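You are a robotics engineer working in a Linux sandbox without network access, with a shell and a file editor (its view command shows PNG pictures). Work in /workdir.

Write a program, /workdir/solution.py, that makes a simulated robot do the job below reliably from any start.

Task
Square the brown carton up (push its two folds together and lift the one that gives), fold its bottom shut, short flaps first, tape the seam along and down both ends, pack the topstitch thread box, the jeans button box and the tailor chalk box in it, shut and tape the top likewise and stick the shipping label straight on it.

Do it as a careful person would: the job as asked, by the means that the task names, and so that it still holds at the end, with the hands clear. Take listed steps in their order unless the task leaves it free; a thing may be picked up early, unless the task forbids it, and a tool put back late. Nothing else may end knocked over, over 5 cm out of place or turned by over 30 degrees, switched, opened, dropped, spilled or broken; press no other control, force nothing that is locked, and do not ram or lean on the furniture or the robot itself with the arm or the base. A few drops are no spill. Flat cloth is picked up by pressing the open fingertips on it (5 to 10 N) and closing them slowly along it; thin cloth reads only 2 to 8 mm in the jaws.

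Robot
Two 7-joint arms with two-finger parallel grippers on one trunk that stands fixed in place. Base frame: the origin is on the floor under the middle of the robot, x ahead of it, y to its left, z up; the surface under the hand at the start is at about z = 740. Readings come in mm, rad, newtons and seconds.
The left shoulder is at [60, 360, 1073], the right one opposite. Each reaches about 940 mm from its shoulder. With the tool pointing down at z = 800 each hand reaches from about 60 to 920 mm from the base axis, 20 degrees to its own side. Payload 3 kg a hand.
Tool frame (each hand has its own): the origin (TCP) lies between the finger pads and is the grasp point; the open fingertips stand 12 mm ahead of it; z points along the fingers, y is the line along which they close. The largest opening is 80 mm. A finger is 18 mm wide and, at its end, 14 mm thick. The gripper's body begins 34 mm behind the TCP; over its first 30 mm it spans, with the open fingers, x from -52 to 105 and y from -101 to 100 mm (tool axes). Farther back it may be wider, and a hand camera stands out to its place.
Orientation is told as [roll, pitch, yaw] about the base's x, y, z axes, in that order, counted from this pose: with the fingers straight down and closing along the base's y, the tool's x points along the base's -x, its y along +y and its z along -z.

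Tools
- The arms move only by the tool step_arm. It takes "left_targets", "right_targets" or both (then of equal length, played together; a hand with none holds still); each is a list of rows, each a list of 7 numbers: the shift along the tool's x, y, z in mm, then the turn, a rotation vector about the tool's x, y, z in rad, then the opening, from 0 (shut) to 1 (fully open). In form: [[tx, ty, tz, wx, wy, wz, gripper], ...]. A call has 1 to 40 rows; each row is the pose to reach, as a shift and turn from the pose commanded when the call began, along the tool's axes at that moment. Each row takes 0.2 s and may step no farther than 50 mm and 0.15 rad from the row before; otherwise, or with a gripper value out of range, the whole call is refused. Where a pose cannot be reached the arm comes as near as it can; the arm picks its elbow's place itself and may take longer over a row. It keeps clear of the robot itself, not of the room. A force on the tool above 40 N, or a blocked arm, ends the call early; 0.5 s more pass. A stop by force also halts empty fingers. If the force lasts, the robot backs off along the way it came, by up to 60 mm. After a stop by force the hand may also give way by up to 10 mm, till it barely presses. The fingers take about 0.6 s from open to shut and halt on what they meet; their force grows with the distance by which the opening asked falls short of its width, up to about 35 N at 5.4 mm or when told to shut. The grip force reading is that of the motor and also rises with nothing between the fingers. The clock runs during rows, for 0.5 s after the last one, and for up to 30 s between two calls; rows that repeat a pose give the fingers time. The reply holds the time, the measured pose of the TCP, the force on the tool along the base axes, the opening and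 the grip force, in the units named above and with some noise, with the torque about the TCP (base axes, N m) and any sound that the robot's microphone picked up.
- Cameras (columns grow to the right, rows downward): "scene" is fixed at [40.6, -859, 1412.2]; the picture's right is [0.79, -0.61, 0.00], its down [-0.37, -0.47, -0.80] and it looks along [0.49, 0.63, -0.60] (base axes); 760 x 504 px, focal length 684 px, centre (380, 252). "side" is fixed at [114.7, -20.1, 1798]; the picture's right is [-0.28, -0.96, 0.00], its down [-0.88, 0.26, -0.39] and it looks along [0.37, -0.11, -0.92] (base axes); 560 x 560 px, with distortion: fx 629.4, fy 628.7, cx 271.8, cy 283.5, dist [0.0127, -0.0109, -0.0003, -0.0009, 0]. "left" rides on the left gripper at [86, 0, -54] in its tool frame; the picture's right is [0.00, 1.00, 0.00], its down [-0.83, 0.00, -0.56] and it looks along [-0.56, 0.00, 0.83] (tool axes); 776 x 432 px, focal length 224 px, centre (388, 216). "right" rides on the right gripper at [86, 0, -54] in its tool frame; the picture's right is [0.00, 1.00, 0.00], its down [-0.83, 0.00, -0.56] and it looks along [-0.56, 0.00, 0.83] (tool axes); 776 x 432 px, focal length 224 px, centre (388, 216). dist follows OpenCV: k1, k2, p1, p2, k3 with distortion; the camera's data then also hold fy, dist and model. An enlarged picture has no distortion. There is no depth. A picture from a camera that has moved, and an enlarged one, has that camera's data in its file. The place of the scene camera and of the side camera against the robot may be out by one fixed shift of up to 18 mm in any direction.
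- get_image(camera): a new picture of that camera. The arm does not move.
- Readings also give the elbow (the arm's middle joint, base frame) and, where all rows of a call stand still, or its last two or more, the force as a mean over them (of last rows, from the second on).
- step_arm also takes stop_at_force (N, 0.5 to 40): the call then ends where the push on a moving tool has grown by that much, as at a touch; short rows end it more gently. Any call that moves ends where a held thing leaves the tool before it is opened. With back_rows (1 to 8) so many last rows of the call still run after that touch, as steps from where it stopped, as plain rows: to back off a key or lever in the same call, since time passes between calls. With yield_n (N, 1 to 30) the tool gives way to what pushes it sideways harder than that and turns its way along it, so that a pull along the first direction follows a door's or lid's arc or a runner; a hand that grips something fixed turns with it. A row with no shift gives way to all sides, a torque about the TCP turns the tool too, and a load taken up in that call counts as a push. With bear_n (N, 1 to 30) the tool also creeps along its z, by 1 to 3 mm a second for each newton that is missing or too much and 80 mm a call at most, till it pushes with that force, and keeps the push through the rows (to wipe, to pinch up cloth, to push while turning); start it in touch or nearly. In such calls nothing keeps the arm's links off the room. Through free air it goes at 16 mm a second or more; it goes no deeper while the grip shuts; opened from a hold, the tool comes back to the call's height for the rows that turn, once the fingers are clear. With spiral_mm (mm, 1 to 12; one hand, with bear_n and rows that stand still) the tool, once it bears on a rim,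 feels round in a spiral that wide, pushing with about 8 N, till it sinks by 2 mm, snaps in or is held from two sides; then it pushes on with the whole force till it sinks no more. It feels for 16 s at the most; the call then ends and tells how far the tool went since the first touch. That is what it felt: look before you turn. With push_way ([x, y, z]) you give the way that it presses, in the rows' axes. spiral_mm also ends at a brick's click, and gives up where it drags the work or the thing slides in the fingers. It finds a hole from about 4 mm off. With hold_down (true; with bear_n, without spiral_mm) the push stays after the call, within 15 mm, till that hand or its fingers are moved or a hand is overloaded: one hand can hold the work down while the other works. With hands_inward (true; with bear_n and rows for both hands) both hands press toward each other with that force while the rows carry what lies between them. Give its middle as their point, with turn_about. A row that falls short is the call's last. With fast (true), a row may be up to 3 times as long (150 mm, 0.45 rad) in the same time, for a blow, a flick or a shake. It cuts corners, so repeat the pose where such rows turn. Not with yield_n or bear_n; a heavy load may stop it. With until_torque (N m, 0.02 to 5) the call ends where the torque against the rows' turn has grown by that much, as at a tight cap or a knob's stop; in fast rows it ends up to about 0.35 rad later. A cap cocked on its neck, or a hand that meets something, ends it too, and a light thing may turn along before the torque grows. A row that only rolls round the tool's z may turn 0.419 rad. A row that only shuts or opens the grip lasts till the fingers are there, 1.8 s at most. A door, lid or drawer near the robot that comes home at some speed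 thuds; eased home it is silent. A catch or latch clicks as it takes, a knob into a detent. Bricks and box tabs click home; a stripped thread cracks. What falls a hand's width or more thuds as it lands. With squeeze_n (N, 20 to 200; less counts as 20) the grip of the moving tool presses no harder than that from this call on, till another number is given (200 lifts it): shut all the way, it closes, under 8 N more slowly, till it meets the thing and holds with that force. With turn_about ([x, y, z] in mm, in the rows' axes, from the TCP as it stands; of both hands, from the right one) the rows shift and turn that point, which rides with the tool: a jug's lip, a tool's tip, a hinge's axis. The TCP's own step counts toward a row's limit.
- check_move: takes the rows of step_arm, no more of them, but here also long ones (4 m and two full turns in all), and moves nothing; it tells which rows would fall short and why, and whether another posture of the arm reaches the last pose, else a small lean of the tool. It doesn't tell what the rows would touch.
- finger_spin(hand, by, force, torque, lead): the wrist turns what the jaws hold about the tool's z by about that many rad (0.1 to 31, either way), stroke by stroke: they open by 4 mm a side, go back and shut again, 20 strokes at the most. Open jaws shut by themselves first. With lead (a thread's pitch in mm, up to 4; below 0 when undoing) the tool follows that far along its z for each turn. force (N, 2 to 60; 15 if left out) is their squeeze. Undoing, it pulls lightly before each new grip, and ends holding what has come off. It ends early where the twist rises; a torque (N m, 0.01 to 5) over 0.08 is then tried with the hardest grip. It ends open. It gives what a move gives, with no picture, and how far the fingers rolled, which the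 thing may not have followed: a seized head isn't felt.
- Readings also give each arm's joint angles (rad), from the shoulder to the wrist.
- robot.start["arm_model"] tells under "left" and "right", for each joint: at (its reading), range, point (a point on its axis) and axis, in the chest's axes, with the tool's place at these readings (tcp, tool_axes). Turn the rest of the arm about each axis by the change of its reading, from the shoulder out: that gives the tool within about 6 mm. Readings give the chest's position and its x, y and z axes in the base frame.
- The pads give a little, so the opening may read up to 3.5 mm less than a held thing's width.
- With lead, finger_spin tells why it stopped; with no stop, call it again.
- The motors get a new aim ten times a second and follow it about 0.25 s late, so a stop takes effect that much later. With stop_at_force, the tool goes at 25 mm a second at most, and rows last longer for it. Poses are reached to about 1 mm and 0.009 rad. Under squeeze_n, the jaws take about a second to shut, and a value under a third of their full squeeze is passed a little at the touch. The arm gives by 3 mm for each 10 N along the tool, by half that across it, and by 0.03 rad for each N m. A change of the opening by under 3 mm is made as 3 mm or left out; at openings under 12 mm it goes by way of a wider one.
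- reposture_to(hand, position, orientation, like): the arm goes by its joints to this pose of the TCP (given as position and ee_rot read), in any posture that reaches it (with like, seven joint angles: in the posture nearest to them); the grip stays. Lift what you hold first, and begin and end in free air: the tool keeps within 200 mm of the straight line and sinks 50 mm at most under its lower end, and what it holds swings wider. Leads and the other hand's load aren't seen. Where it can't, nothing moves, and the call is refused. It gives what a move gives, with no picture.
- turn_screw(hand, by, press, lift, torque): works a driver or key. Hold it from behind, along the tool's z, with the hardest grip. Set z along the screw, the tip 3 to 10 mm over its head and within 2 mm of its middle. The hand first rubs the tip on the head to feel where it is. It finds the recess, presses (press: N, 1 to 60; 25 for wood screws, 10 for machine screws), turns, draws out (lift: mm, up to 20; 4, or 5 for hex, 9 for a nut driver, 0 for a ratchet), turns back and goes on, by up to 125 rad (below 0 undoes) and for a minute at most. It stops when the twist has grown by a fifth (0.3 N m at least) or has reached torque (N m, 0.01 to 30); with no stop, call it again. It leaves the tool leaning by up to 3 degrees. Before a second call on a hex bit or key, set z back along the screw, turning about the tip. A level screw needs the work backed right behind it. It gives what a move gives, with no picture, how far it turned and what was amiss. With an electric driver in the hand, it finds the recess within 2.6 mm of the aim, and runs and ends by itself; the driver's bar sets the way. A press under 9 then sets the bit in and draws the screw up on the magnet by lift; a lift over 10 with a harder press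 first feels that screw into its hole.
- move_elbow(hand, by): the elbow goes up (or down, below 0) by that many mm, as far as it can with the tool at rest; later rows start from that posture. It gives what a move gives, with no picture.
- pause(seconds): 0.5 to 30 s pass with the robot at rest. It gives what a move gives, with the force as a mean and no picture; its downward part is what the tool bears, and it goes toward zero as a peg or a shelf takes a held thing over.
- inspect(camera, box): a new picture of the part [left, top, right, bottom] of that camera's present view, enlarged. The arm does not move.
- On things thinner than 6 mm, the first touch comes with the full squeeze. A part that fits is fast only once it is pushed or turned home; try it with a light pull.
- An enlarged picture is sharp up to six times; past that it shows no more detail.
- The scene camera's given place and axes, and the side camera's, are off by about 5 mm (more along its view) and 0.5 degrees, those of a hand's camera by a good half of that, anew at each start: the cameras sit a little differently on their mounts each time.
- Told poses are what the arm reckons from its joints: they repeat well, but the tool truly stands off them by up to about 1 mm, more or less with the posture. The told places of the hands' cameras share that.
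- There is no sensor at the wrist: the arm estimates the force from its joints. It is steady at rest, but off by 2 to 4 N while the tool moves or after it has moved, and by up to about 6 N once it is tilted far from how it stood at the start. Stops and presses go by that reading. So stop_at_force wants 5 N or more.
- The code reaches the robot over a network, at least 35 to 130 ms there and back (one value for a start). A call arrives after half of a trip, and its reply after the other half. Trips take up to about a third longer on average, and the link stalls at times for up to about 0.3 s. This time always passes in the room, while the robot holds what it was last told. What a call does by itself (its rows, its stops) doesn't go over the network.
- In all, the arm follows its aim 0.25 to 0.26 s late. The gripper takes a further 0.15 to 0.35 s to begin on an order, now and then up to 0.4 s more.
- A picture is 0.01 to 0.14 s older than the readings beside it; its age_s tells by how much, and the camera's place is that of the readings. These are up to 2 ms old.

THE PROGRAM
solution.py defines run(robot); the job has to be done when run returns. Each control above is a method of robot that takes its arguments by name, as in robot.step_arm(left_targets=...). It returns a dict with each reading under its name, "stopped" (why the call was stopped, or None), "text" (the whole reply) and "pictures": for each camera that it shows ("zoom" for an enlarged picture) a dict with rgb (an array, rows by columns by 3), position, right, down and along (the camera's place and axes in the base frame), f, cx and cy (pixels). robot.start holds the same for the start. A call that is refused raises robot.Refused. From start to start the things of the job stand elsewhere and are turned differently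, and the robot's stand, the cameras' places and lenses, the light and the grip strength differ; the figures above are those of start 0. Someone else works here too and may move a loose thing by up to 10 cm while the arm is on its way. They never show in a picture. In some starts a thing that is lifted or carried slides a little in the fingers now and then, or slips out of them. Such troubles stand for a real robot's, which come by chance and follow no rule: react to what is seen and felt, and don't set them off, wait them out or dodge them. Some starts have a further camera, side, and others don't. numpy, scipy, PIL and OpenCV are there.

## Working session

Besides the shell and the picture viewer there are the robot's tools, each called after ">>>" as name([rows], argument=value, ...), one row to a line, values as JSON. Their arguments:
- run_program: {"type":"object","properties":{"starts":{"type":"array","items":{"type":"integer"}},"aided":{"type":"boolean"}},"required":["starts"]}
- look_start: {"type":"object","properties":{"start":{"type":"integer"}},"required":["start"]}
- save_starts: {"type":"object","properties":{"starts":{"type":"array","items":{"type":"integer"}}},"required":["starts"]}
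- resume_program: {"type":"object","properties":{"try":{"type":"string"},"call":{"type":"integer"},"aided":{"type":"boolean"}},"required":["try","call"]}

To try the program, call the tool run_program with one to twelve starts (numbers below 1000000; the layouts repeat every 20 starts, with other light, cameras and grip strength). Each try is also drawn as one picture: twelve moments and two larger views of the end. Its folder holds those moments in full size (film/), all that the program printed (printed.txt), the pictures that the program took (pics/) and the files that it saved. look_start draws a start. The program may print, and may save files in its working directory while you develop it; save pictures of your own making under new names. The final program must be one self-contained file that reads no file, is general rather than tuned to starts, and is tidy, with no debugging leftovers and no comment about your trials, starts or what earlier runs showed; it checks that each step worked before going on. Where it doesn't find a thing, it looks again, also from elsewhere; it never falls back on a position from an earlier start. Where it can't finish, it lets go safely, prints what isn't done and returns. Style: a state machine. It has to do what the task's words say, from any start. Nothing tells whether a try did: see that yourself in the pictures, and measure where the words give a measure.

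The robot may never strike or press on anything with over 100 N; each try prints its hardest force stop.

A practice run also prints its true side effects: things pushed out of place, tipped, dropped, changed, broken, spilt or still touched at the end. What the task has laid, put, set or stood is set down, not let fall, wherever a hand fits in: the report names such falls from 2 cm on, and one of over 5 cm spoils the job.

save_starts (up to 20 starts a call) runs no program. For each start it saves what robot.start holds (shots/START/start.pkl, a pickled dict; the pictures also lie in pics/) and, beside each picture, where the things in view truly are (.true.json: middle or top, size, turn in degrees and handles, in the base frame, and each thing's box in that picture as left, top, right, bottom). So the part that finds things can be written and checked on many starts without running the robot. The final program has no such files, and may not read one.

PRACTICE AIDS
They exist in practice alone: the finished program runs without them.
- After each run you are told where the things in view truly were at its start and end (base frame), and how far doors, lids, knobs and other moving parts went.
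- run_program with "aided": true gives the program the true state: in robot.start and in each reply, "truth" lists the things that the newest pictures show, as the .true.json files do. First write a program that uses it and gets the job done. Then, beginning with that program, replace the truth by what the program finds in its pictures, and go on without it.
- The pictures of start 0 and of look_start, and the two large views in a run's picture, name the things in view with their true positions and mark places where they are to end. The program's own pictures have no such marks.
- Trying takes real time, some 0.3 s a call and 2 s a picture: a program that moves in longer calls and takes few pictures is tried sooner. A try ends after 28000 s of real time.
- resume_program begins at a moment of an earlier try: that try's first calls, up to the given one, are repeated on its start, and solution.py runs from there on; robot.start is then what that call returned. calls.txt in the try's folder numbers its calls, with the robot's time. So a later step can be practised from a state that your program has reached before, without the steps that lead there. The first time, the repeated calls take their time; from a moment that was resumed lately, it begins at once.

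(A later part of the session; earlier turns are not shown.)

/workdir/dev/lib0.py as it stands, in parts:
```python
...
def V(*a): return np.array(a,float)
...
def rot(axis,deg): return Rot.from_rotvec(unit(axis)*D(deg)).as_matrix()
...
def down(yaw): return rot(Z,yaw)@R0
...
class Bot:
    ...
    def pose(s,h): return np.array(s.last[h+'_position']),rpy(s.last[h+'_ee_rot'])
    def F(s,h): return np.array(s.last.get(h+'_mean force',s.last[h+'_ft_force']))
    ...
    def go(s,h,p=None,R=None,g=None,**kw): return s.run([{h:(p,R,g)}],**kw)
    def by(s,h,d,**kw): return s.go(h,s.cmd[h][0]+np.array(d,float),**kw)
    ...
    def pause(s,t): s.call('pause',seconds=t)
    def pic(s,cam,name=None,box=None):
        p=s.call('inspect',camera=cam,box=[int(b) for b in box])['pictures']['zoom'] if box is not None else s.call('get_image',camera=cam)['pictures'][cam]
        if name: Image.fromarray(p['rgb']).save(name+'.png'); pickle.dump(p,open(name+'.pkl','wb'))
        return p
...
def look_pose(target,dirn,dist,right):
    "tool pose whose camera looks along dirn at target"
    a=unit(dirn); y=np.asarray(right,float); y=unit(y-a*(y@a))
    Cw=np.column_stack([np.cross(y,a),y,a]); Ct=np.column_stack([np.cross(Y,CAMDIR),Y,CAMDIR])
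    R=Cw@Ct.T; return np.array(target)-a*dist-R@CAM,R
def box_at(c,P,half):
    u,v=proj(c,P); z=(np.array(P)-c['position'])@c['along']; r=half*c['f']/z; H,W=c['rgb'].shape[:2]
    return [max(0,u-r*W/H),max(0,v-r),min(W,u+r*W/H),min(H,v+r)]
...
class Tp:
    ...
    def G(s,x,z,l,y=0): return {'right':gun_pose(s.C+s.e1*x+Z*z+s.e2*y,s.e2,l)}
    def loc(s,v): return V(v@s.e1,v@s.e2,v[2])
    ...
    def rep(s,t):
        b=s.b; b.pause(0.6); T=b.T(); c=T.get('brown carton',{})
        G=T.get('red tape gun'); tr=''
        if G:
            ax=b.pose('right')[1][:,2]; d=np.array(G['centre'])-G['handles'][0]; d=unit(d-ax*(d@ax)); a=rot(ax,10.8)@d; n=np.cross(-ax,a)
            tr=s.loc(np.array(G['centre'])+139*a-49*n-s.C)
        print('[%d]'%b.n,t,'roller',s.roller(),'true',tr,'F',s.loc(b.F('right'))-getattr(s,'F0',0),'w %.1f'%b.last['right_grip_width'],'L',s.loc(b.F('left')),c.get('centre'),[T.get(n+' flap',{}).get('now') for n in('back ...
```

```bash
cd /workdir; cat dev/e14.py; echo ------; cat dev/e20.py; echo -----; cat dev/e19.py; echo ----; cat dev/mk; cat dev/mont
```

```text
def run(robot):
    b=Bot(robot); C=V(481,-196,0)
    b.run([{'right':(V(450,-650,1060),down(0),1),'left':(C+X*77+Z*1080,down(-90),0.4)}]); b.by('left',-Z*95); b.grip('left',0); b.by('left',Z*15,v=8)
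    C2=V(480,-260,0)
    b.run([{'left':(C+(C2-C)*a+rot(Z,110*a)@X*77+Z*1000,down(-90+110*a))} for a in np.linspace(0,1,6)],w=0.08)
    b.by('left',-Z*20,stop_at_force=5,v=5); b.grip('left',0.4); b.by('left',Z*100); b.say('turned'); print(b.last['left_joint angles'])
    T=b.T(); e1=rot(Z,T['brown carton']['yaw'])@X; e2=np.cross(Z,e1); C=(np.array(T['brown carton']['centre'])+T['back wall']['centre'])/2; C[2]=917; print(C)
    outs={'left':e2,'right':-e2}; Rs={'left':rot(e1,-32)@down(-70),'right':rot(e1,32)@down(110)}
    def st(a,up=0,back=0): return {h:(long_pose(C+outs[h]*77,outs[h],a,np.interp(a,[0,90],[55,48]),Rs[h])+Z*up+outs[h]*back,Rs[h],1) for h in Rs}
    b.run([st(0,100,40),st(0,0,12)]); b.pause(0.6); b.say('in'); a=0; print(b.last['left_joint angles'],b.last['right_joint angles'])
    for m in (15,30,60,90,97):
        s=b.run([st(x) for x in np.linspace(a,m,5)],v=6); b.pause(0.6); b.say('to %d'%m); a=m
        if s: break
    b.pic('scene','s0')
    b.run([st(x) for x in np.linspace(a,30,5)]+[st(30,80,40)],v=15); b.say('back')
    c=V(469,-571,769); a=rot(Z,10)@X; n=np.cross(Z,a); g=c-48*a-15.5*n
    Rl=rot(e2,-20)@down(20); pl=C-e1*70-Rl[:,2]*12+Z*5
    b.run([{'right':(g+Z*250,down(10),0.55),'left':(pl+Z*100,Rl,0.8)}]); b.go('left',pl+Z*40); b.go('left',pl+Z*6,v=6);b.go('left',pl+Z*3,g=0.6); b.pause(0.6); b.say('press')
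    for i in range(3): b.by('left',-Z*2); b.pause(0.6); b.say('press')
    b.pic('scene','s1')
    b.go('right',g); b.grip('right',0); b.by('right',Z*250,v=25)
    p,R=gun_pose(C+e1*135+Z*(-50),e2,-10); b.go('right',p-e2*200+Z*60,R,v=25,w=0.08); b.go('right',p,v=20); gs(b,'ready'); b.say(''); b.pic('scene','s2'); print(b.last['right_joint angles'])
------
def run(robot):
    b=Bot(robot); t=Tp(b,V(476,-259,919)); C,e1,e2=t.C,t.e1,t.e2; L=-20
    b.by('left',-Z*8); b.run([t.G(145,-55,L)],v=20,w=0.08); b.pause(1); t.F0=t.loc(b.F('right')); t.rep('ready')
    for x in (128,124,120,116,112,108): b.run([t.G(x,-55,L)],v=2); t.rep('push')
    for z in (-45,-30,-15,-5): b.run([t.G(108,z,L)],v=3); t.rep('up')
    b.run([t.G(124,-5,L)],v=3); t.rep('ease')
    b.by('left',Z*40,v=10); t.rep('left off'); b.by('left',e2*170+Z*80)
    p,R=look_pose(C+e1*112-Z*20,-e2*0.8-Z*0.35-e1*0.5,240,e1); b.go('left',p+Z*80,R); b.go('left',p); c=b.pic('left','l0'); b.pic('left','l1',box_at(c,C+e1*112-Z*20,70))
    b.by('right',e1*20+Z*20,v=4); t.rep('away'); b.pic('left','l2',box_at(c,C+e1*112-Z*20,70))
-----
def run(robot):
    b=Bot(robot); t=Tp(b,V(477,-259,919)); C,e1,e2=t.C,t.e1,t.e2
    b.by('left',-e1*25+Z*2,v=5); b.by('left',-Z*9); t.rep('press')
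    b.run([t.G(128,-55,-10)],v=5); t.rep('low')
    for x in (122,119): b.run([t.G(x,-55,-10)],v=2); t.rep('push')
    for z in (-40,-20,-5): b.run([t.G(119,z,-10)],v=4); t.rep('up')
    for x,z in ((119,3),(116,8),(110,11),(100,12),(85,12),(60,12),(30,12)): b.run([t.G(x,z,-10)],v=3); t.rep('go')
    c=b.pic('scene','s0'); b.pic('scene','s1',box_at(c,C+e1*80,80)); c=b.pic('side','d0'); b.pic('side','d1',box_at(c,C+e1*80,80))
----
#!/bin/bash
# mk exp.py [lib] -> solution.py
cd /workdir; (cat dev/${2:-lib0.py} dev/$1; printf '\n_run=run\ndef run(robot):\n    try: _run(robot)\n    except Abort: print("aborted")\n') > solution.py; python3 -m py_compile solution.py
#!/usr/bin/env python3
import sys,cv2,numpy as np,glob,os
# mont [-c cols] [-w width] [-r rundir] patterns...
a=sys.argv[1:]; cols=2; W=760; d=sorted(glob.glob('/workdir/runs/*'))[-1]; out='/workdir/v/a.png'
while a and a[0] in('-c','-w','-r','-o'):
    if a[0]=='-c': cols=int(a[1])
    if a[0]=='-w': W=int(a[1])
    if a[0]=='-o': out='/workdir/v/'+a[1]+'.png'
    if a[0]=='-r': d=sorted(glob.glob('/workdir/runs/'+a[1]+'*'))[-1]
    a=a[2:]
fs=[f for p in a for f in sorted(glob.glob(os.path.join(d,p if p.endswith('.png') else p+'.png')))]
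ims=[]
for f in fs:
    im=cv2.imread(f); im=cv2.resize(im,(W,int(im.shape[0]*W/im.shape[1])),interpolation=cv2.INTER_AREA)
    cv2.putText(im,os.path.basename(f)[:-4],(4,16),0,0.55,(0,255,0),2); ims.append(im)
H=max(i.shape[0] for i in ims); ims=[np.vstack([i,np.zeros((H-i.shape[0],W,3),'uint8')]) for i in ims]
while len(ims)%cols: ims.append(ims[0]*0)
cv2.imwrite(out,np.vstack([np.hstack(ims[i:i+cols]) for i in range(0,len(ims),cols)])); print(d,len(fs))
```

```bash
cd /workdir; cat > dev/e21.py <<'E'
def run(robot):
    b=Bot(robot); t=Tp(b,V(476,-259,919)); C,e1,e2=t.C,t.e1,t.e2; L=-10
    b.pause(1); t.F0=t.loc(b.F('right')); t.rep('ready'); print(b.pose('left'))
    for x in (128,124,120,116,112,108): b.run([t.G(x,-50,L)],v=2); t.rep('push')
    for z in (-40,-30,-15,-5): b.run([t.G(108,z,L)],v=3); t.rep('up')
    b.run([t.G(124,-5,L)],v=3); t.rep('ease')
    b.by('left',Z*40,v=10); t.rep('left off'); b.by('left',e2*170+Z*80)
    p,R=look_pose(C+e1*112-Z*20,-e2*0.8-Z*0.35-e1*0.5,240,e1); b.go('left',p+Z*80,R); b.go('left',p); c=b.pic('left','l0'); b.pic('left','l1',box_at(c,C+e1*112-Z*20,70))
    b.by('right',e1*20+Z*20,v=4); t.rep('away'); b.pic('left','l2',box_at(c,C+e1*112-Z*20,70))
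E
dev/mk e21.py; ls runs | tail -5
```

```text
025_start7
026_start7
027_start7
028_start7
029_start7
```

>>> resume_program(try="025", call=165, aided=true)

```text
refused: try: one of 018_start7, 019_start7, 020_start7, 021_start7, 022_start7, 023_start7, 024_start7, 025_start7, 026_start7, 027_start7, 028_start7, 029_start7
```

>>> resume_program(try="025_start7", call=165, aided=true)

```text
start 7: the program ran to its end; ended at 347 s after 34 calls; force stops 0; side effects: kit gun is still touched; picture: runs/030_start7/film.png
truly, at the start (base frame, mm): brown carton middle [485.0, -200.0, 742.0], turned -90.0 degrees; topstitch thread box middle [515.0, 164.0, 757.0], turned 78.0 degrees; brown carton inside top [440.0, -200.0, 818.0], turned -90.0 degrees; jeans button box middle [348.0, -5.0, 755.0], turned -48.0 degrees; tailor chalk box middle [327.0, 236.0, 752.0], turned 91.0 degrees; shipping label middle [595.0, 80.0, 815.0], turned -90.0 degrees; label feeder middle [621.0, 80.0, 777.0], turned -90.0 degrees; brown carton back top flap middle [574.0, -350.0, 751.0], turned to 0.0 degrees (shut 90.0, open 0.0); brown carton front top flap middle [574.0, -200.0, 742.0], turned to 0.0 degrees (shut 90.0, open 0.0); brown carton left top flap middle [570.0, -165.0, 748.0], turned to 0.0 degrees (shut 90.0, open 0.0); brown carton back wall middle [485.0, -350.0, 751.0], turned to 178.0 degrees (shut 90.0, open 0.0); carton leaflet middle [814.0, -250.0, 873.0], turned -90.0 degrees; brown carton right top flap middle [570.0, -385.0, 744.0], turned to -0.0 degrees (shut 90.0, open 0.0); brown carton left wall middle [485.0, -165.0, 748.0], turned to 2.0 degrees (shut 90.0, open 0.0); brown carton right wall middle [485.0, -385.0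, 744.0], turned to 2.0 degrees (shut 90.0, open 0.0); brown carton back bottom flap middle [396.0, -350.0, 751.0], turned to 0.0 degrees (shut 90.0, open 0.0)
truly, at the end (base frame, mm): brown carton middle [484.0, -319.0, 866.0], turned 15.0 degrees; topstitch thread box middle [515.0, 164.0, 757.0], turned 78.0 degrees; jeans button box middle [348.0, -5.0, 755.0], turned -48.0 degrees; tailor chalk box middle [327.0, 236.0, 752.0], turned 91.0 degrees; shipping label middle [595.0, 88.0, 815.0], turned -93.0 degrees; red tape gun middle [682.0, -183.0, 1060.0], turned -161.0 degrees; brown carton right bottom flap middle [538.0, -223.0, 907.0], turned to 99.5 degrees (shut 90.0, open 0.0); brown carton right wall middle [575.0, -215.0, 866.0], turned to 87.5 degrees (shut 90.0, open 0.0); brown carton back bottom flap middle [458.0, -199.0, 940.0], turned to 53.4 degrees (shut 90.0, open 0.0); brown carton back wall middle [450.0, -170.0, 866.0], turned to 92.5 degrees (shut 90.0, open 0.0); brown carton right top flap middle [575.0, -215.0, 782.0], turned to -0.0 degrees (shut 90.0, open 0.0); brown carton front bottom flap middle [476.0, -290.0, 940.0], turned to 53.4 degrees (shut 90.0, open 0.0); brown carton back top flap middle [450.0, -170.0, 778.0], turned to 1.2 degrees (shut 90.0, open 0.0); label feeder middle [621.0, 87.0, 777.0], turned -93.0 degrees; brown carton left bottom flap middle [396.0, -266.0, 906.0], turned to 100.7 degrees (shut 90.0, open 0.0); carton leaflet middle [814.0, -250.0, 873.0], turned -90.0 degrees
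truly, parts that move: brown carton back top flap turns from 90 (shut) to 0 (open) degrees: 0 at the start, 0 to 1.2 on the way, 1.2 at the end; brown carton front top flap turns from 90 (shut) to 0 (open) degrees: 0 at the start, 0 to 1.3 on the way, 0.8 at the end; brown carton left top flap turns from 90 (shut) to 0 (open) degrees: 0 at the start, 0 to 0 on the way, 0 at the end; brown carton back wall turns from 90 (shut) to 0 (open) degrees: 178 at the start, 92.5 to 178 on the way, 92.5 at the end; brown carton right top flap turns from 90 (shut) to 0 (open) degrees: -0 at the start, -0 to -0 on the way, -0 at the end; brown carton left wall turns from 90 (shut) to 0 (open) degrees: 2 at the start, 2 to 87.5 on the way, 87.5 at the end; brown carton right wall turns from 90 (shut) to 0 (open) degrees: 2 at the start, 2 to 87.5 on the way, 87.5 at the end; brown carton back bottom flap turns from 90 (shut) to 0 (open) degrees: 0 at the start, 0 to 90.6 on the way, 53.4 at the end
[2] ready roller [151.2  -1.1 -50. ] true [151.7  -0.4 -50.1] F [ 0. -0. -0.] w 22.0 L [-1.   1.8 20.5] [499.0, -333.0, 866.0] [90.6, 90.6]
(array([ 412. , -285.4,  930.6]), array([[-0.9, -0.3,  0. ],
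       [-0.3,  0.9, -0. ],
       [ 0. , -0. , -1. ]]))
[4] push roller [128.4   1.3 -50. ] true [129.6   1.4 -51.1] F [ 0.1 -0.5  2.7] w 22.0 L [-1.1  1.9 20.5] [499.0, -333.0, 866.0] [90.6, 90.6]
[6] push roller [126.4   1.5 -50.3] true [128.1   1.5 -51.1] F [ 2.  -0.3  1.5] w 22.0 L [-1.2  2.  20.5] [499.0, -333.0, 866.0] [90.6, 90.6]
[8] push roller [125.8   1.3 -51.3] true [128.    2.1 -52. ] F [ 5.8 -0.7  0. ] w 22.0 L [-1.3  2.  20.6] [499.0, -333.0, 866.0] [90.6, 90.6]
[10] push roller [122.6   0.9 -50.8] true [127.1   1.3 -53.3] F [ 6.5 -0.2  0.8] w 22.2 L [-1.3  1.9 20.6] [499.0, -333.0, 866.0] [90.6, 90.6]
[12] push roller [119.9   1.  -51.1] true [127.6   1.  -53.7] F [ 6.5 -0.   0.9] w 22.4 L [-1.3  2.  20.6] [499.0, -333.0, 866.0] [90.6, 90.6]
[14] push roller [116.3   1.1 -50.6] true [126.1   1.3 -54.5] F [ 6.9 -0.3  0.7] w 22.7 L [-1.2  2.  20.6] [499.0, -333.0, 866.0] [90.6, 90.6]
  [15] ['heard: rip']
[16] up roller [115.6   0.9 -41. ] true [127.5   1.  -45.2] F [6.7 0.2 1.5] w 22.8 L [-1.3  2.  20.6] [499.0, -333.0, 866.0] [90.6, 90.6]
  [17] ['heard: rip']
[18] up roller [115.4   0.8 -31.6] true [126.2   1.1 -35.5] F [ 5.4 -0.2  0.2] w 22.8 L [-1.3  2.  20.5] [499.0, -333.0, 866.0] [90.6, 90.6]
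[20] up roller [115.5   1.2 -16.8] true [127.5   0.9 -21.2] F [ 4.7 -0.9  0.9] w 22.8 L [-1.4  2.1 20.6] [499.0, -333.0, 866.0] [90.6, 90.6]
  [21] ['heard: rip']
[22] up roller [115.7   0.8  -6.8] true [126.2   1.  -10.5] F [ 5.5 -1.1  2.2] w 22.8 L [-1.4  2.1 20.6] [499.0, -333.0, 866.0] [90.6, 90.6]
[24] ease roller [125.1   0.9  -5. ] true [126.9   1.4  -7.3] F [0.3 0.1 1. ] w 22.1 L [-1.2  1.9 20.4] [499.0, -333.0, 866.0] [90.6, 90.6]
[26] left off roller [125.    0.8  -5.1] true [126.9   1.5  -7.3] F [-0.   0.2  0.9] w 22.0 L [0.5 0.1 0.8] [498.0, -332.0, 866.0] [63.1, 61.9]
[33] away roller [145.1   1.   15. ] true [147.1   1.6  12.7] F [-0.8  0.8  0.8] w 22.0 L [ 2.7  1.  -2. ] [484.0, -319.0, 866.0] [53.4, 53.4]
```

```bash
cd /workdir; dev/mont -c 2 -w 776 l0 l1 l2; cat runs/030_start7/calls.txt | tail -12
```

```text
/workdir/runs/030_start7 3
188 331.7 s step_arm
189 332.9 s pause
190 334.4 s step_arm
191 335.6 s pause
192 337.7 s step_arm
193 341.9 s step_arm
194 343.0 s step_arm
195 343.1 s get_image
196 343.4 s inspect
197 345.8 s step_arm
198 347.0 s pause
199 347.2 s inspect
```

View /workdir/v/a.png

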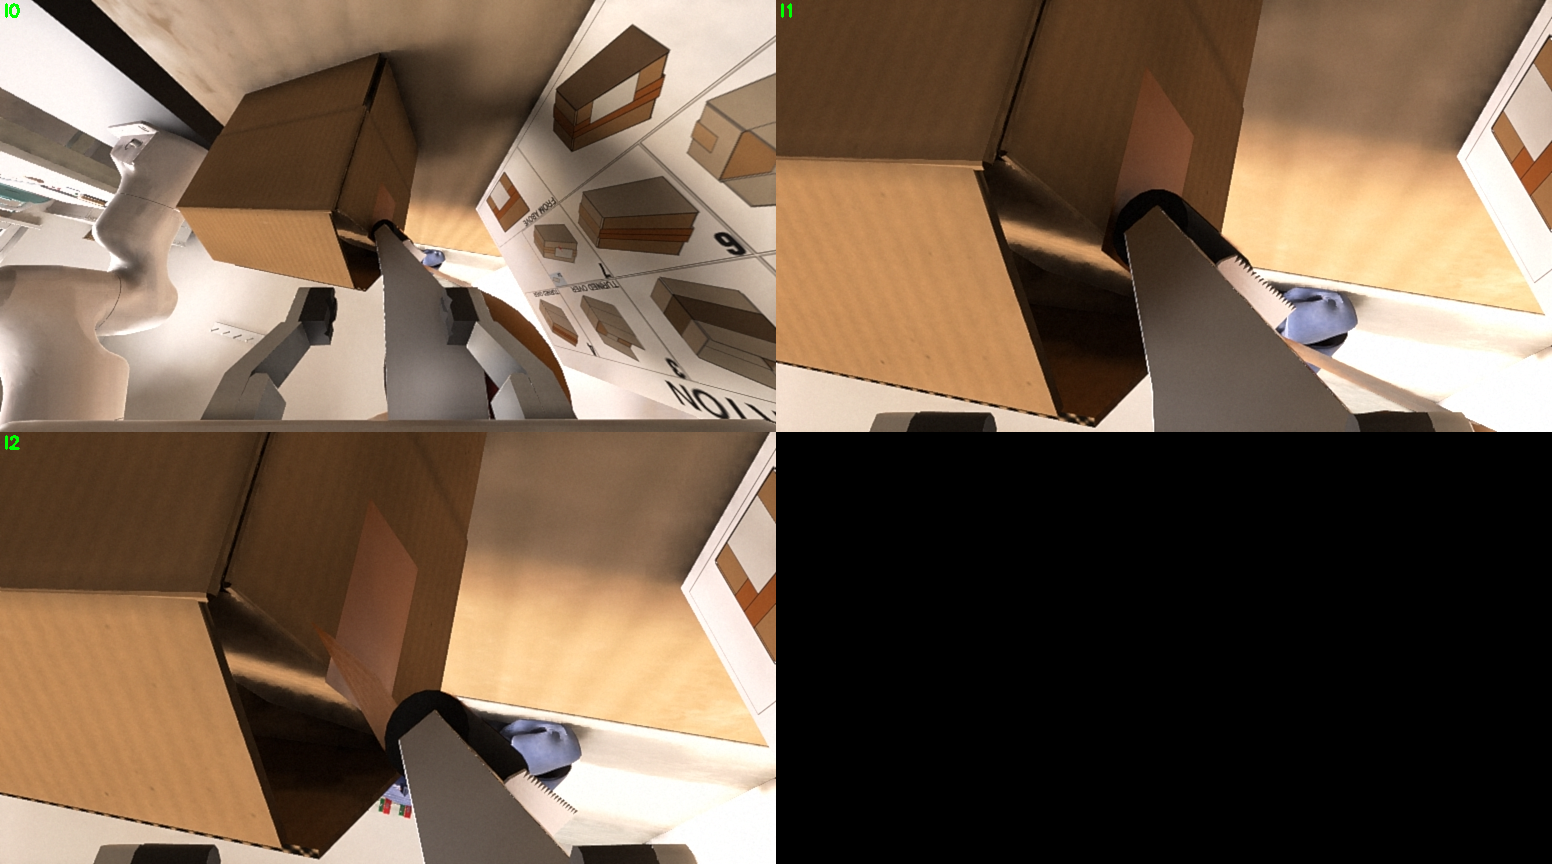

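```bash
cd /workdir
cat > dev/e22.py <<'E'
def run(robot):
    b=Bot(robot); t=Tp(b,V(476,-259,919)); C,e1,e2=t.C,t.e1,t.e2; L=-10
    b.pause(1); t.F0=t.loc(b.F('right'))
    b.run([t.G(130,-42,L)],v=8); b.run([t.G(121,-42,L)],v=2); t.rep('push')
    b.run([t.G(121,-25,L)],v=4); t.rep('up')
    b.run([t.G(121,-5,L)],v=4); t.rep('up')
    for x,z in ((121,3),(119,8),(114,11),(105,11),(90,11),(60,11),(30,11)): b.run([t.G(x,z,L)],v=4); t.rep('go')
    b.by('left',Z*40,v=10); t.rep('left off'); b.by('left',e2*170+Z*60)
    p,R=look_pose(C+e1*60,-e2*0.7-Z*0.7-e1*0.1,280,e1); b.go('left',p+Z*40,R); b.go('left',p); c=b.pic('left','l0'); b.pic('left','l1',box_at(c,C+e1*70,90))
    for x,l in ((0,0),(-40,10),(-90,20)): b.run([t.G(x,11,l)],v=6,w=0.04); t.rep('go')
    b.pic('left','l2',box_at(c,C,140)); print(b.last['right_joint angles'])
E
dev/mk e22.py
```

```text
(no output)
```

>>> resume_program(try="025_start7", call=165, aided=true)

```text
start 7: the program ran to its end; ended at 353 s after 36 calls; force stops 0; side effects: kit gun is still touched; picture: runs/031_start7/film.png
truly, at the start (base frame, mm): brown carton middle [485.0, -200.0, 742.0], turned -90.0 degrees; topstitch thread box middle [515.0, 164.0, 757.0], turned 78.0 degrees; brown carton inside top [440.0, -200.0, 818.0], turned -90.0 degrees; jeans button box middle [348.0, -5.0, 755.0], turned -48.0 degrees; tailor chalk box middle [327.0, 236.0, 752.0], turned 91.0 degrees; shipping label middle [595.0, 80.0, 815.0], turned -90.0 degrees; label feeder middle [621.0, 80.0, 777.0], turned -90.0 degrees; brown carton back top flap middle [574.0, -350.0, 751.0], turned to 0.0 degrees (shut 90.0, open 0.0); brown carton front top flap middle [574.0, -200.0, 742.0], turned to 0.0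 degrees (shut 90.0, open 0.0); brown carton left top flap middle [570.0, -165.0, 748.0], turned to 0.0 degrees (shut 90.0, open 0.0); brown carton back wall middle [485.0, -350.0, 751.0], turned to 178.0 degrees (shut 90.0, open 0.0); carton leaflet middle [814.0, -250.0, 873.0], turned -90.0 degrees; brown carton right top flap middle [570.0, -385.0, 744.0], turned to -0.0 degrees (shut 90.0, open 0.0); brown carton left wall middle [485.0, -165.0, 748.0], turned to 2.0 degrees (shut 90.0, open 0.0); brown carton right wall middle [485.0, -385.0, 744.0], turned to 2.0 degrees (shut 90.0, open 0.0); brown carton back bottom flap middle [396.0, -350.0, 751.0], turned to 0.0 degrees (shut 90.0, open 0.0)
truly, at the end (base frame, mm): brown carton middle [499.0, -332.0, 866.0], turned 20.0 degrees; topstitch thread box middle [515.0, 164.0, 757.0], turned 78.0 degrees; brown carton inside top [473.0, -260.0, 911.0], turned 20.0 degrees; jeans button box middle [348.0, -5.0, 755.0], turned -48.0 degrees; tailor chalk box middle [327.0, 236.0, 752.0], turned 91.0 degrees; shipping label middle [595.0, 88.0, 815.0], turned -93.0 degrees; red tape gun middle [392.0, -287.0, 1080.0], turned 20.0 degrees; brown carton back bottom flap middle [466.0, -222.0, 917.0], turned to 90.5 degrees (shut 90.0, open 0.0); brown carton right bottom flap middle [545.0, -232.0, 907.0], turned to 99.6 degrees (shut 90.0, open 0.0); brown carton back wall middle [453.0, -186.0, 866.0], turned to 92.6 degrees (shut 90.0, open 0.0); brown carton left bottom flap middle [407.0, -286.0, 906.0], turned to 100.7 degrees (shut 90.0, open 0.0); brown carton front bottom flap middle [486.0, -297.0, 917.0], turned to 90.6 degrees (shut 90.0, open 0.0); brown carton right wall middle [581.0, -221.0,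 866.0], turned to 87.4 degrees (shut 90.0, open 0.0); brown carton left wall middle [371.0, -297.0, 866.0], turned to 87.4 degrees (shut 90.0, open 0.0); brown carton back top flap middle [453.0, -186.0, 778.0], turned to 1.0 degrees (shut 90.0, open 0.0); brown carton right top flap middle [581.0, -221.0, 782.0], turned to -0.0 degrees (shut 90.0, open 0.0)
truly, parts that move: brown carton back top flap turns from 90 (shut) to 0 (open) degrees: 0 at the start, 0 to 1.1 on the way, 1 at the end; brown carton front top flap turns from 90 (shut) to 0 (open) degrees: 0 at the start, 0 to 1.3 on the way, 0.7 at the end; brown carton left top flap turns from 90 (shut) to 0 (open) degrees: 0 at the start, 0 to 0 on the way, 0 at the end; brown carton back wall turns from 90 (shut) to 0 (open) degrees: 178 at the start, 92.6 to 178 on the way, 92.6 at the end; brown carton right top flap turns from 90 (shut) to 0 (open) degrees: -0 at the start, -0 to -0 on the way, -0 at the end; brown carton left wall turns from 90 (shut) to 0 (open) degrees: 2 at the start, 2 to 87.4 on the way, 87.4 at the end; brown carton right wall turns from 90 (shut) to 0 (open) degrees: 2 at the start, 2 to 87.4 on the way, 87.4 at the end; brown carton back bottom flap turns from 90 (shut) to 0 (open) degrees: 0 at the start, 0 to 90.6 on the way, 90.5 at the end
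  [3] ['heard: rip']
[4] push roller [126.4   1.9 -42.4] true [126.3   2.5 -43.1] F [3.7 0.9 2.8] w 22.0 L [-1.2  1.9 20.5] [499.0, -333.0, 866.0] [90.6, 90.6]
  [5] ['heard: rip']
[6] up roller [126.    1.2 -25.6] true [128.9   1.8 -27. ] F [3.2 0.1 0.2] w 22.0 L [-1.2  1.9 20.6] [499.0, -333.0, 866.0] [90.6, 90.6]
  [7] ['heard: rip']
[8] up roller [125.9   0.7  -6.3] true [127.2   1.3  -6.8] F [4.4 0.  0.8] w 22.0 L [-1.3  1.9 20.6] [499.0, -333.0, 866.0] [90.6, 90.6]
[10] go roller [124.3   0.8   3.4] true [125.9   1.3   2.9] F [ 2.3 -0.   1.9] w 22.0 L [-1.1  1.9 20.5] [499.0, -333.0, 866.0] [90.6, 90.6]
[12] go roller [121.    1.3   8.1] true [121.5   1.5   7.7] F [1.8 0.5 1.5] w 22.0 L [-1.1  1.9 20.5] [499.0, -333.0, 866.0] [90.6, 90.6]
  [13] ['heard: rip']
[14] go roller [117.4   1.7  12.1] true [117.4   2.1  11.7] F [ 3.1 -0.2  3.5] w 22.0 L [-1.1  1.7 20.4] [499.0, -333.0, 866.0] [90.6, 90.6]
[16] go roller [104.3   2.2  14.2] true [105.2   2.6  13.6] F [2.2 0.3 8.8] w 22.0 L [-0.9  1.5 20.3] [499.0, -333.0, 866.0] [90.6, 90.6]
  [17] ['heard: rip']
[18] go roller [88.4  1.5 14.5] true [90.   1.4 13.6] F [1.4 1.  8.9] w 22.0 L [-0.8  1.4 20.2] [499.0, -333.0, 866.0] [90.6, 90.6]
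  [19] ['heard: rip']
[20] go roller [58.2  1.6 14.5] true [58.1  2.2 14.4] F [ 2.1 -0.3  9.9] w 22.0 L [-0.8  1.3 20.2] [499.0, -333.0, 866.0] [90.6, 90.6]
  [21] ['heard: rip']
[22] go roller [29.1  2.3 14.6] true [30.6  2.2 13.6] F [2.1 1.5 9. ] w 22.0 L [-0.9  1.7 20.3] [499.0, -333.0, 866.0] [90.6, 90.6]
[24] left off roller [28.9  2.2 14.7] true [30.6  2.2 13.6] F [1.8 1.7 9.4] w 22.0 L [ 0.6 -0.7  0.1] [499.0, -332.0, 866.0] [90.6, 90.6]
  [25] left off by 13 mm 0.01 rad
  [30] ['heard: rip']
[31] go roller [-0.6  1.6 14.5] true [ 0.1  2.1 13.9] F [ 2.2 -0.5 10.3] w 22.0 L [0.3 0.5 0.8] [499.0, -332.0, 866.0] [90.5, 90.6]
  [32] ['heard: rip, rip']
[33] go roller [-39.1   1.8  14.3] true [-38.7   2.1  13.8] F [ 1.5 -0.1 12.2] w 22.0 L [-0.   1.4  0.2] [499.0, -332.0, 866.0] [90.5, 90.6]
  [34] ['heard: rip, rip']
[35] go roller [-89.5   2.3  14.2] true [-86.8   2.8  13.6] F [ 0.4 -0.5  9.9] w 22.0 L [-0.2  0.8 -0.2] [499.0, -332.0, 866.0] [90.5, 90.6]
[-0.089, -0.197, -0.34, 2.532, 0.946, 2.056, 0.316]
```

```bash
cd /workdir; dev/mont -c 2 -w 776 l0 l1 l2; tail -3 runs/031_start7/calls.txt
```

```text
/workdir/runs/031_start7 3
199 352.0 s step_arm
200 353.2 s pause
201 353.3 s inspect
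```

View /workdir/v/a.png

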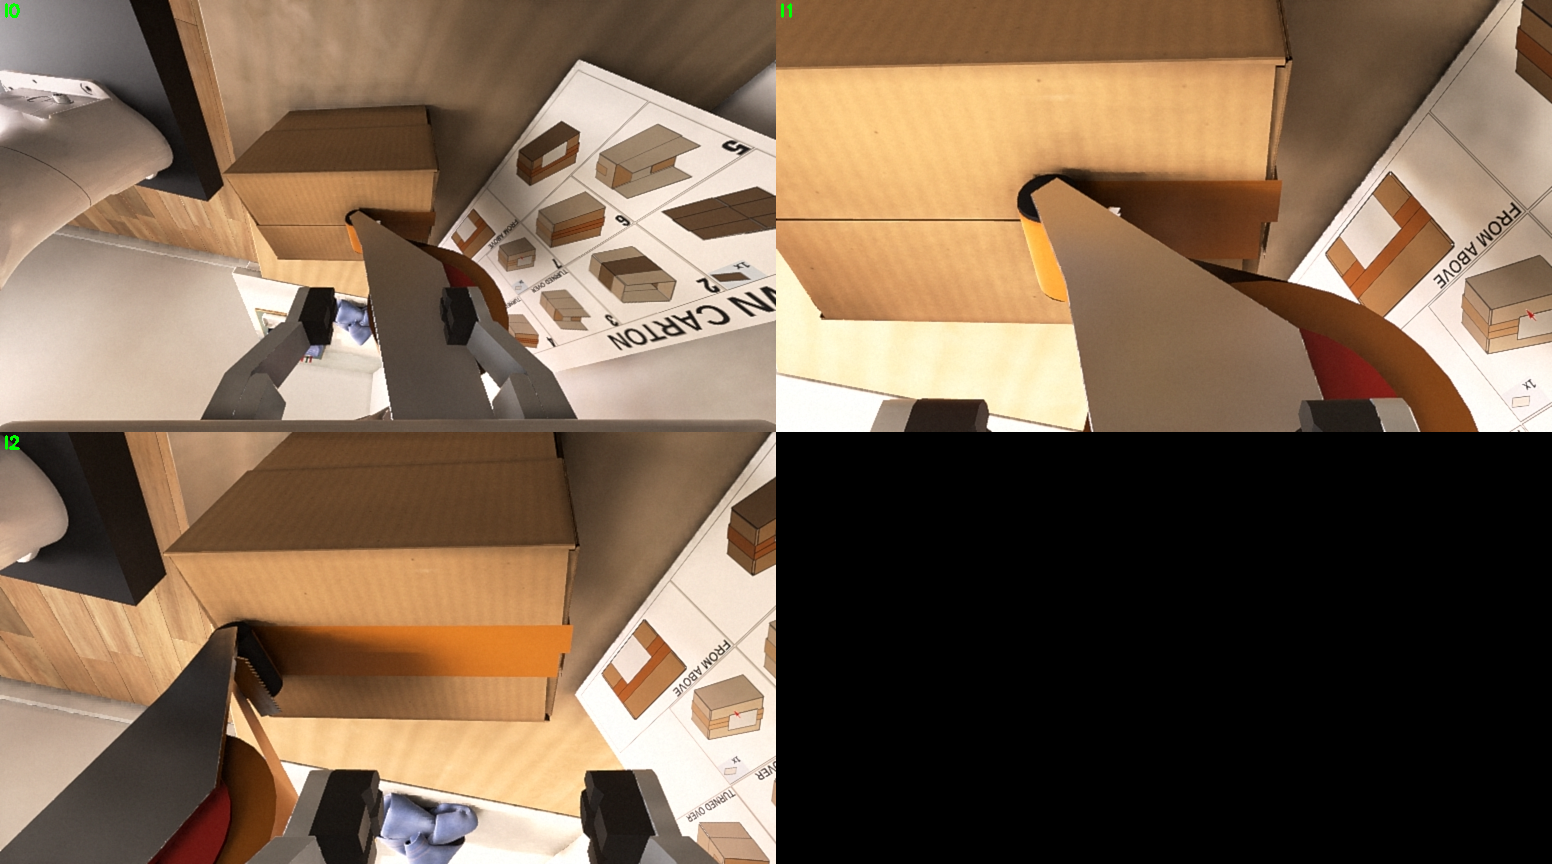

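```bash
cd /workdir
cat > dev/e23.py <<'E'
def run(robot):
    b=Bot(robot); t=Tp(b,V(476,-259,919)); C,e1,e2=t.C,t.e1,t.e2
    Rl=rot(e1,-35)@down(-70); pl=C+e1*10+e2*66-Rl[:,2]*12+Z*5
    b.run([t.G(-90,11,20)])
    b.go('left',pl+Z*60+e2*30,Rl,0.7); b.go('left',pl+Z*8,v=10); b.go('left',pl-Z*5,v=3); t.rep('held'); t.F0=V(0,0,0)
    for x,z,l in ((-100,11,45),(-112,11,65),(-118,8,65),(-121,2,65),(-122,-10,65),(-122,-30,65),(-122,-50,65)): b.run([t.G(x,z,l)],v=4,w=0.05); t.rep('go')
    c=b.pic('scene','s0'); b.pic('scene','s1',box_at(c,C-e1*110,90)); c=b.pic('side','d0'); b.pic('side','d1',box_at(c,C-e1*110,90))
    for l in (50,42,35,28,20,10): b.run([t.G(-122,-50,l)],v=4,w=0.03); t.rep('tilt %d'%l)
    c=b.pic('scene','s2'); b.pic('scene','s3',box_at(c,C-e1*110,90))
    b.run([t.G(-150,-55,10)],v=4); t.rep('away');  b.pic('scene','s4',box_at(c,C-e1*110,90)); c=b.pic('left','l0')
E
dev/mk e23.py
```

```text
(no output)
```

>>> resume_program(try="031_start7", call=201, aided=true)

```text
start 7: the program ran to its end; ended at 412 s after 41 calls; force stops 0; side effects: kit carton back bottom is still touched; kit gun is still touched; picture: runs/032_start7/film.png
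truly, at the start (base frame, mm): brown carton middle [485.0, -200.0, 742.0], turned -90.0 degrees; topstitch thread box middle [515.0, 164.0, 757.0], turned 78.0 degrees; brown carton inside top [440.0, -200.0, 818.0], turned -90.0 degrees; jeans button box middle [348.0, -5.0, 755.0], turned -48.0 degrees; tailor chalk box middle [327.0, 236.0, 752.0], turned 91.0 degrees; shipping label middle [595.0, 80.0, 815.0], turned -90.0 degrees; label feeder middle [621.0, 80.0, 777.0], turned -90.0 degrees; brown carton back top flap middle [574.0, -350.0, 751.0], turned to 0.0 degrees (shut 90.0, open 0.0); brown carton front top flap middle [574.0, -200.0, 742.0], turned to 0.0 degrees (shut 90.0, open 0.0); brown carton left top flap middle [570.0, -165.0, 748.0], turned to 0.0 degrees (shut 90.0, open 0.0); brown carton back wall middle [485.0, -350.0, 751.0], turned to 178.0 degrees (shut 90.0, open 0.0); carton leaflet middle [814.0, -250.0, 873.0], turned -90.0 degrees; brown carton right top flap middle [570.0, -385.0, 744.0], turned to -0.0 degrees (shut 90.0, open 0.0); brown carton left wall middle [485.0, -165.0, 748.0], turned to 2.0 degrees (shut 90.0, open 0.0); brown carton right wall middle [485.0, -385.0, 744.0], turned to 2.0 degrees (shut 90.0, open 0.0); brown carton back bottom flap middle [396.0, -350.0, 751.0], turned to 0.0 degrees (shut 90.0, open 0.0)
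truly, at the end (base frame, mm): brown carton middle [500.0, -334.0, 866.0], turned 20.0 degrees; topstitch thread box middle [515.0, 164.0, 757.0], turned 78.0 degrees; brown carton inside top [474.0, -262.0, 911.0], turned 20.0 degrees; jeans button box middle [348.0, -5.0, 755.0], turned -48.0 degrees; tailor chalk box middle [327.0, 236.0, 752.0], turned 91.0 degrees; shipping label middle [595.0, 88.0, 815.0], turned -93.0 degrees; brown carton back bottom flap middle [467.0, -223.0, 917.0], turned to 90.6 degrees (shut 90.0, open 0.0); brown carton back wall middle [453.0, -187.0, 866.0], turned to 92.6 degrees (shut 90.0, open 0.0); red tape gun middle [387.0, -291.0, 1049.0], turned 21.0 degrees; brown carton right bottom flap middle [546.0, -234.0, 907.0], turned to 99.6 degrees (shut 90.0, open 0.0); brown carton front bottom flap middle [487.0, -298.0, 917.0], turned to 90.7 degrees (shut 90.0, open 0.0); brown carton left bottom flap middle [407.0, -287.0, 906.0], turned to 100.7 degrees (shut 90.0, open 0.0); brown carton right wall middle [582.0, -222.0, 866.0], turned to 87.4 degrees (shut 90.0, open 0.0); brown carton back top flap middle [453.0, -187.0, 778.0], turned to -0.0 degrees (shut 90.0, open 0.0); brown carton left wall middle [371.0, -298.0, 866.0], turned to 87.4 degrees (shut 90.0, open 0.0); brown carton left top flap middle [371.0, -298.0, 781.0], turned to 0.0 degrees (shut 90.0, open 0.0)
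truly, parts that move: brown carton back top flap turns from 90 (shut) to 0 (open) degrees: 0 at the start, -0.4 to 1.1 on the way, -0 at the end; brown carton front top flap turns from 90 (shut) to 0 (open) degrees: 0 at the start, 0 to 1.3 on the way, 0.7 at the end; brown carton left top flap turns from 90 (shut) to 0 (open) degrees: 0 at the start, 0 to 0 on the way, 0 at the end; brown carton back wall turns from 90 (shut) to 0 (open) degrees: 178 at the start, 92.6 to 178 on the way, 92.6 at the end; brown carton right top flap turns from 90 (shut) to 0 (open) degrees: -0 at the start, -0 to -0 on the way, -0 at the end; brown carton left wall turns from 90 (shut) to 0 (open) degrees: 2 at the start, 2 to 87.4 on the way, 87.4 at the end; brown carton right wall turns from 90 (shut) to 0 (open) degrees: 2 at the start, 2 to 87.4 on the way, 87.4 at the end; brown carton back bottom flap turns from 90 (shut) to 0 (open) degrees: 0 at the start, 0 to 90.6 on the way, 90.6 at the end
7  -0.1  12.7] F [ 1.7  1.6 -1. ] w 22.1 L [-2.5  4.6  9.5] [500.0, -334.0, 866.0] [90.6, 90.6]
  [8] ['heard: rip']
[9] go roller [-112.3    0.1   10.9] true [-111.2    1.    13.1] F [ 1.2  2.5 -4.1] w 22.0 L [-2.7  4.1 10.3] [500.0, -334.0, 866.0] [90.5, 90.6]
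  [10] ['the right upper arm leant on something, up to 5 N']
[11] go roller [-115.9   -0.1   10.7] true [-114.7   -0.4   12.3] F [4.3 2.  2.6] w 22.0 L [-2.4  3.7 10.2] [500.0, -334.0, 866.0] [90.5, 90.6]
  [12] ['the right upper arm leant on something, up to 14 N']
[13] go roller [-116.7   -0.4   10.3] true [-115.5    0.3   12.5] F [ 9.3  2.9 20.1] w 22.0 L [-2.2  3.2  9.8] [500.0, -334.0, 866.0] [90.5, 90.6]
  [14] ['the right upper arm leant on something, up to 24 N']
[15] go roller [-115.8   -1.5   -3. ] true [-105.4   -0.9   12.3] F [12.3  2.6  5.9] w 23.5 L [-2.5  3.7 10.2] [500.0, -334.0, 866.0] [90.5, 90.6]
  [16] ['the right upper arm leant on something, up to 12 N']
[17] go roller [-117.7    0.2  -21.8] true [-97.7   0.4  12.5] F [0.2 2.5 3. ] w 25.7 L [-2.6  3.9 10.2] [500.0, -334.0, 866.0] [90.5, 90.6]
  [18] ['heard: rip']
[19] go roller [-117.    -0.2  -39.4] true [-90.8  -0.6  12.3] F [-0.9  3.8  5.9] w 28.0 L [-2.5  3.8 10.1] [500.0, -334.0, 866.0] [90.5, 90.6]
  [24] ['heard: rip']
[25] tilt 50 roller [-113.4    0.3  -40.1] true [-69.4   0.   12.8] F [-0.9  2.1  6.4] w 29.6 L [-3.7  5.1 10.1] [500.0, -334.0, 866.0] [90.6, 90.6]
  [26] ['heard: rip']
[27] tilt 42 roller [-111.     0.8  -39.9] true [-57.    0.3  11.9] F [-1.7  2.3  8.9] w 30.7 L [-3.3  4.8  9.9] [500.0, -334.0, 866.0] [90.6, 90.6]
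[29] tilt 35 roller [-109.    -0.2  -39.3] true [-43.5  -0.5  12. ] F [-2.4  3.2 11.1] w 31.9 L [-3.2  4.6  9.9] [500.0, -334.0, 866.0] [90.6, 90.6]
  [30] ['heard: rip']
[31] tilt 28 roller [-106.6    0.5  -39.4] true [-29.4  -0.4  12.3] F [-2.4  1.7 15.2] w 33.6 L [-2.9  4.6  9.4] [500.0, -334.0, 866.0] [90.6, 90.6]
  [32] ['heard: rip']
  [32] right off by 7 mm 0.11 rad
[33] tilt 20 roller [-101.9    0.4  -38.9] true [-11.5  -0.5  13.1] F [-2.1  3.1 19.1] w 35.9 L [-2.9  4.6  9.4] [500.0, -334.0, 866.0] [90.6, 90.6]
  [34] ['heard: rip']
  [34] right off by 11 mm 0.16 rad
[35] tilt 10 roller [-91.2   0.3 -36.4] true [11.5 -0.5 12.3] F [-4.8  2.  35. ] w 38.4 L [-2.5  4.6  9. ] [500.0, -334.0, 866.0] [90.6, 90.6]
  [38] right off by 10 mm 0.17 rad
[39] away roller [-116.3   -2.6  -43.1] true [-6.1 -1.7 12.2] F [ 4.6  2.1 27.2] w 40.9 L [-2.9  5.2  9.5] [500.0, -334.0, 866.0] [90.6, 90.7]
```

```bash
cd /workdir; dev/mont -c 2 -w 760 s0 d0 s2 l0; head -12 runs/032_start7/printed.txt
```

```text
/workdir/runs/032_start7 4
[5] held roller [-89.3   0.5  13.8] true [-87.5   1.   13.6] F [-0.7  1.8 10.4] w 22.0 L [-2.3  4.1  9.3] [500.0, -334.0, 866.0] [90.6, 90.6]
[7] go roller [-99.   -0.3  11.3] true [-96.7  -0.1  12.7] F [ 1.7  1.6 -1. ] w 22.1 L [-2.5  4.6  9.5] [500.0, -334.0, 866.0] [90.6, 90.6]
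  [8] ['heard: rip']
[9] go roller [-112.3    0.1   10.9] true [-111.2    1.    13.1] F [ 1.2  2.5 -4.1] w 22.0 L [-2.7  4.1 10.3] [500.0, -334.0, 866.0] [90.5, 90.6]
  [10] ['the right upper arm leant on something, up to 5 N']
[11] go roller [-115.9   -0.1   10.7] true [-114.7   -0.4   12.3] F [4.3 2.  2.6] w 22.0 L [-2.4  3.7 10.2] [500.0, -334.0, 866.0] [90.5, 90.6]
  [12] ['the right upper arm leant on something, up to 14 N']
[13] go roller [-116.7   -0.4   10.3] true [-115.5    0.3   12.5] F [ 9.3  2.9 20.1] w 22.0 L [-2.2  3.2  9.8] [500.0, -334.0, 866.0] [90.5, 90.6]
  [14] ['the right upper arm leant on something, up to 24 N']
[15] go roller [-115.8   -1.5   -3. ] true [-105.4   -0.9   12.3] F [12.3  2.6  5.9] w 23.5 L [-2.5  3.7 10.2] [500.0, -334.0, 866.0] [90.5, 90.6]
  [16] ['the right upper arm leant on something, up to 12 N']
[17] go roller [-117.7    0.2  -21.8] true [-97.7   0.4  12.5] F [0.2 2.5 3. ] w 25.7 L [-2.6  3.9 10.2] [500.0, -334.0, 866.0] [90.5, 90.6]
```

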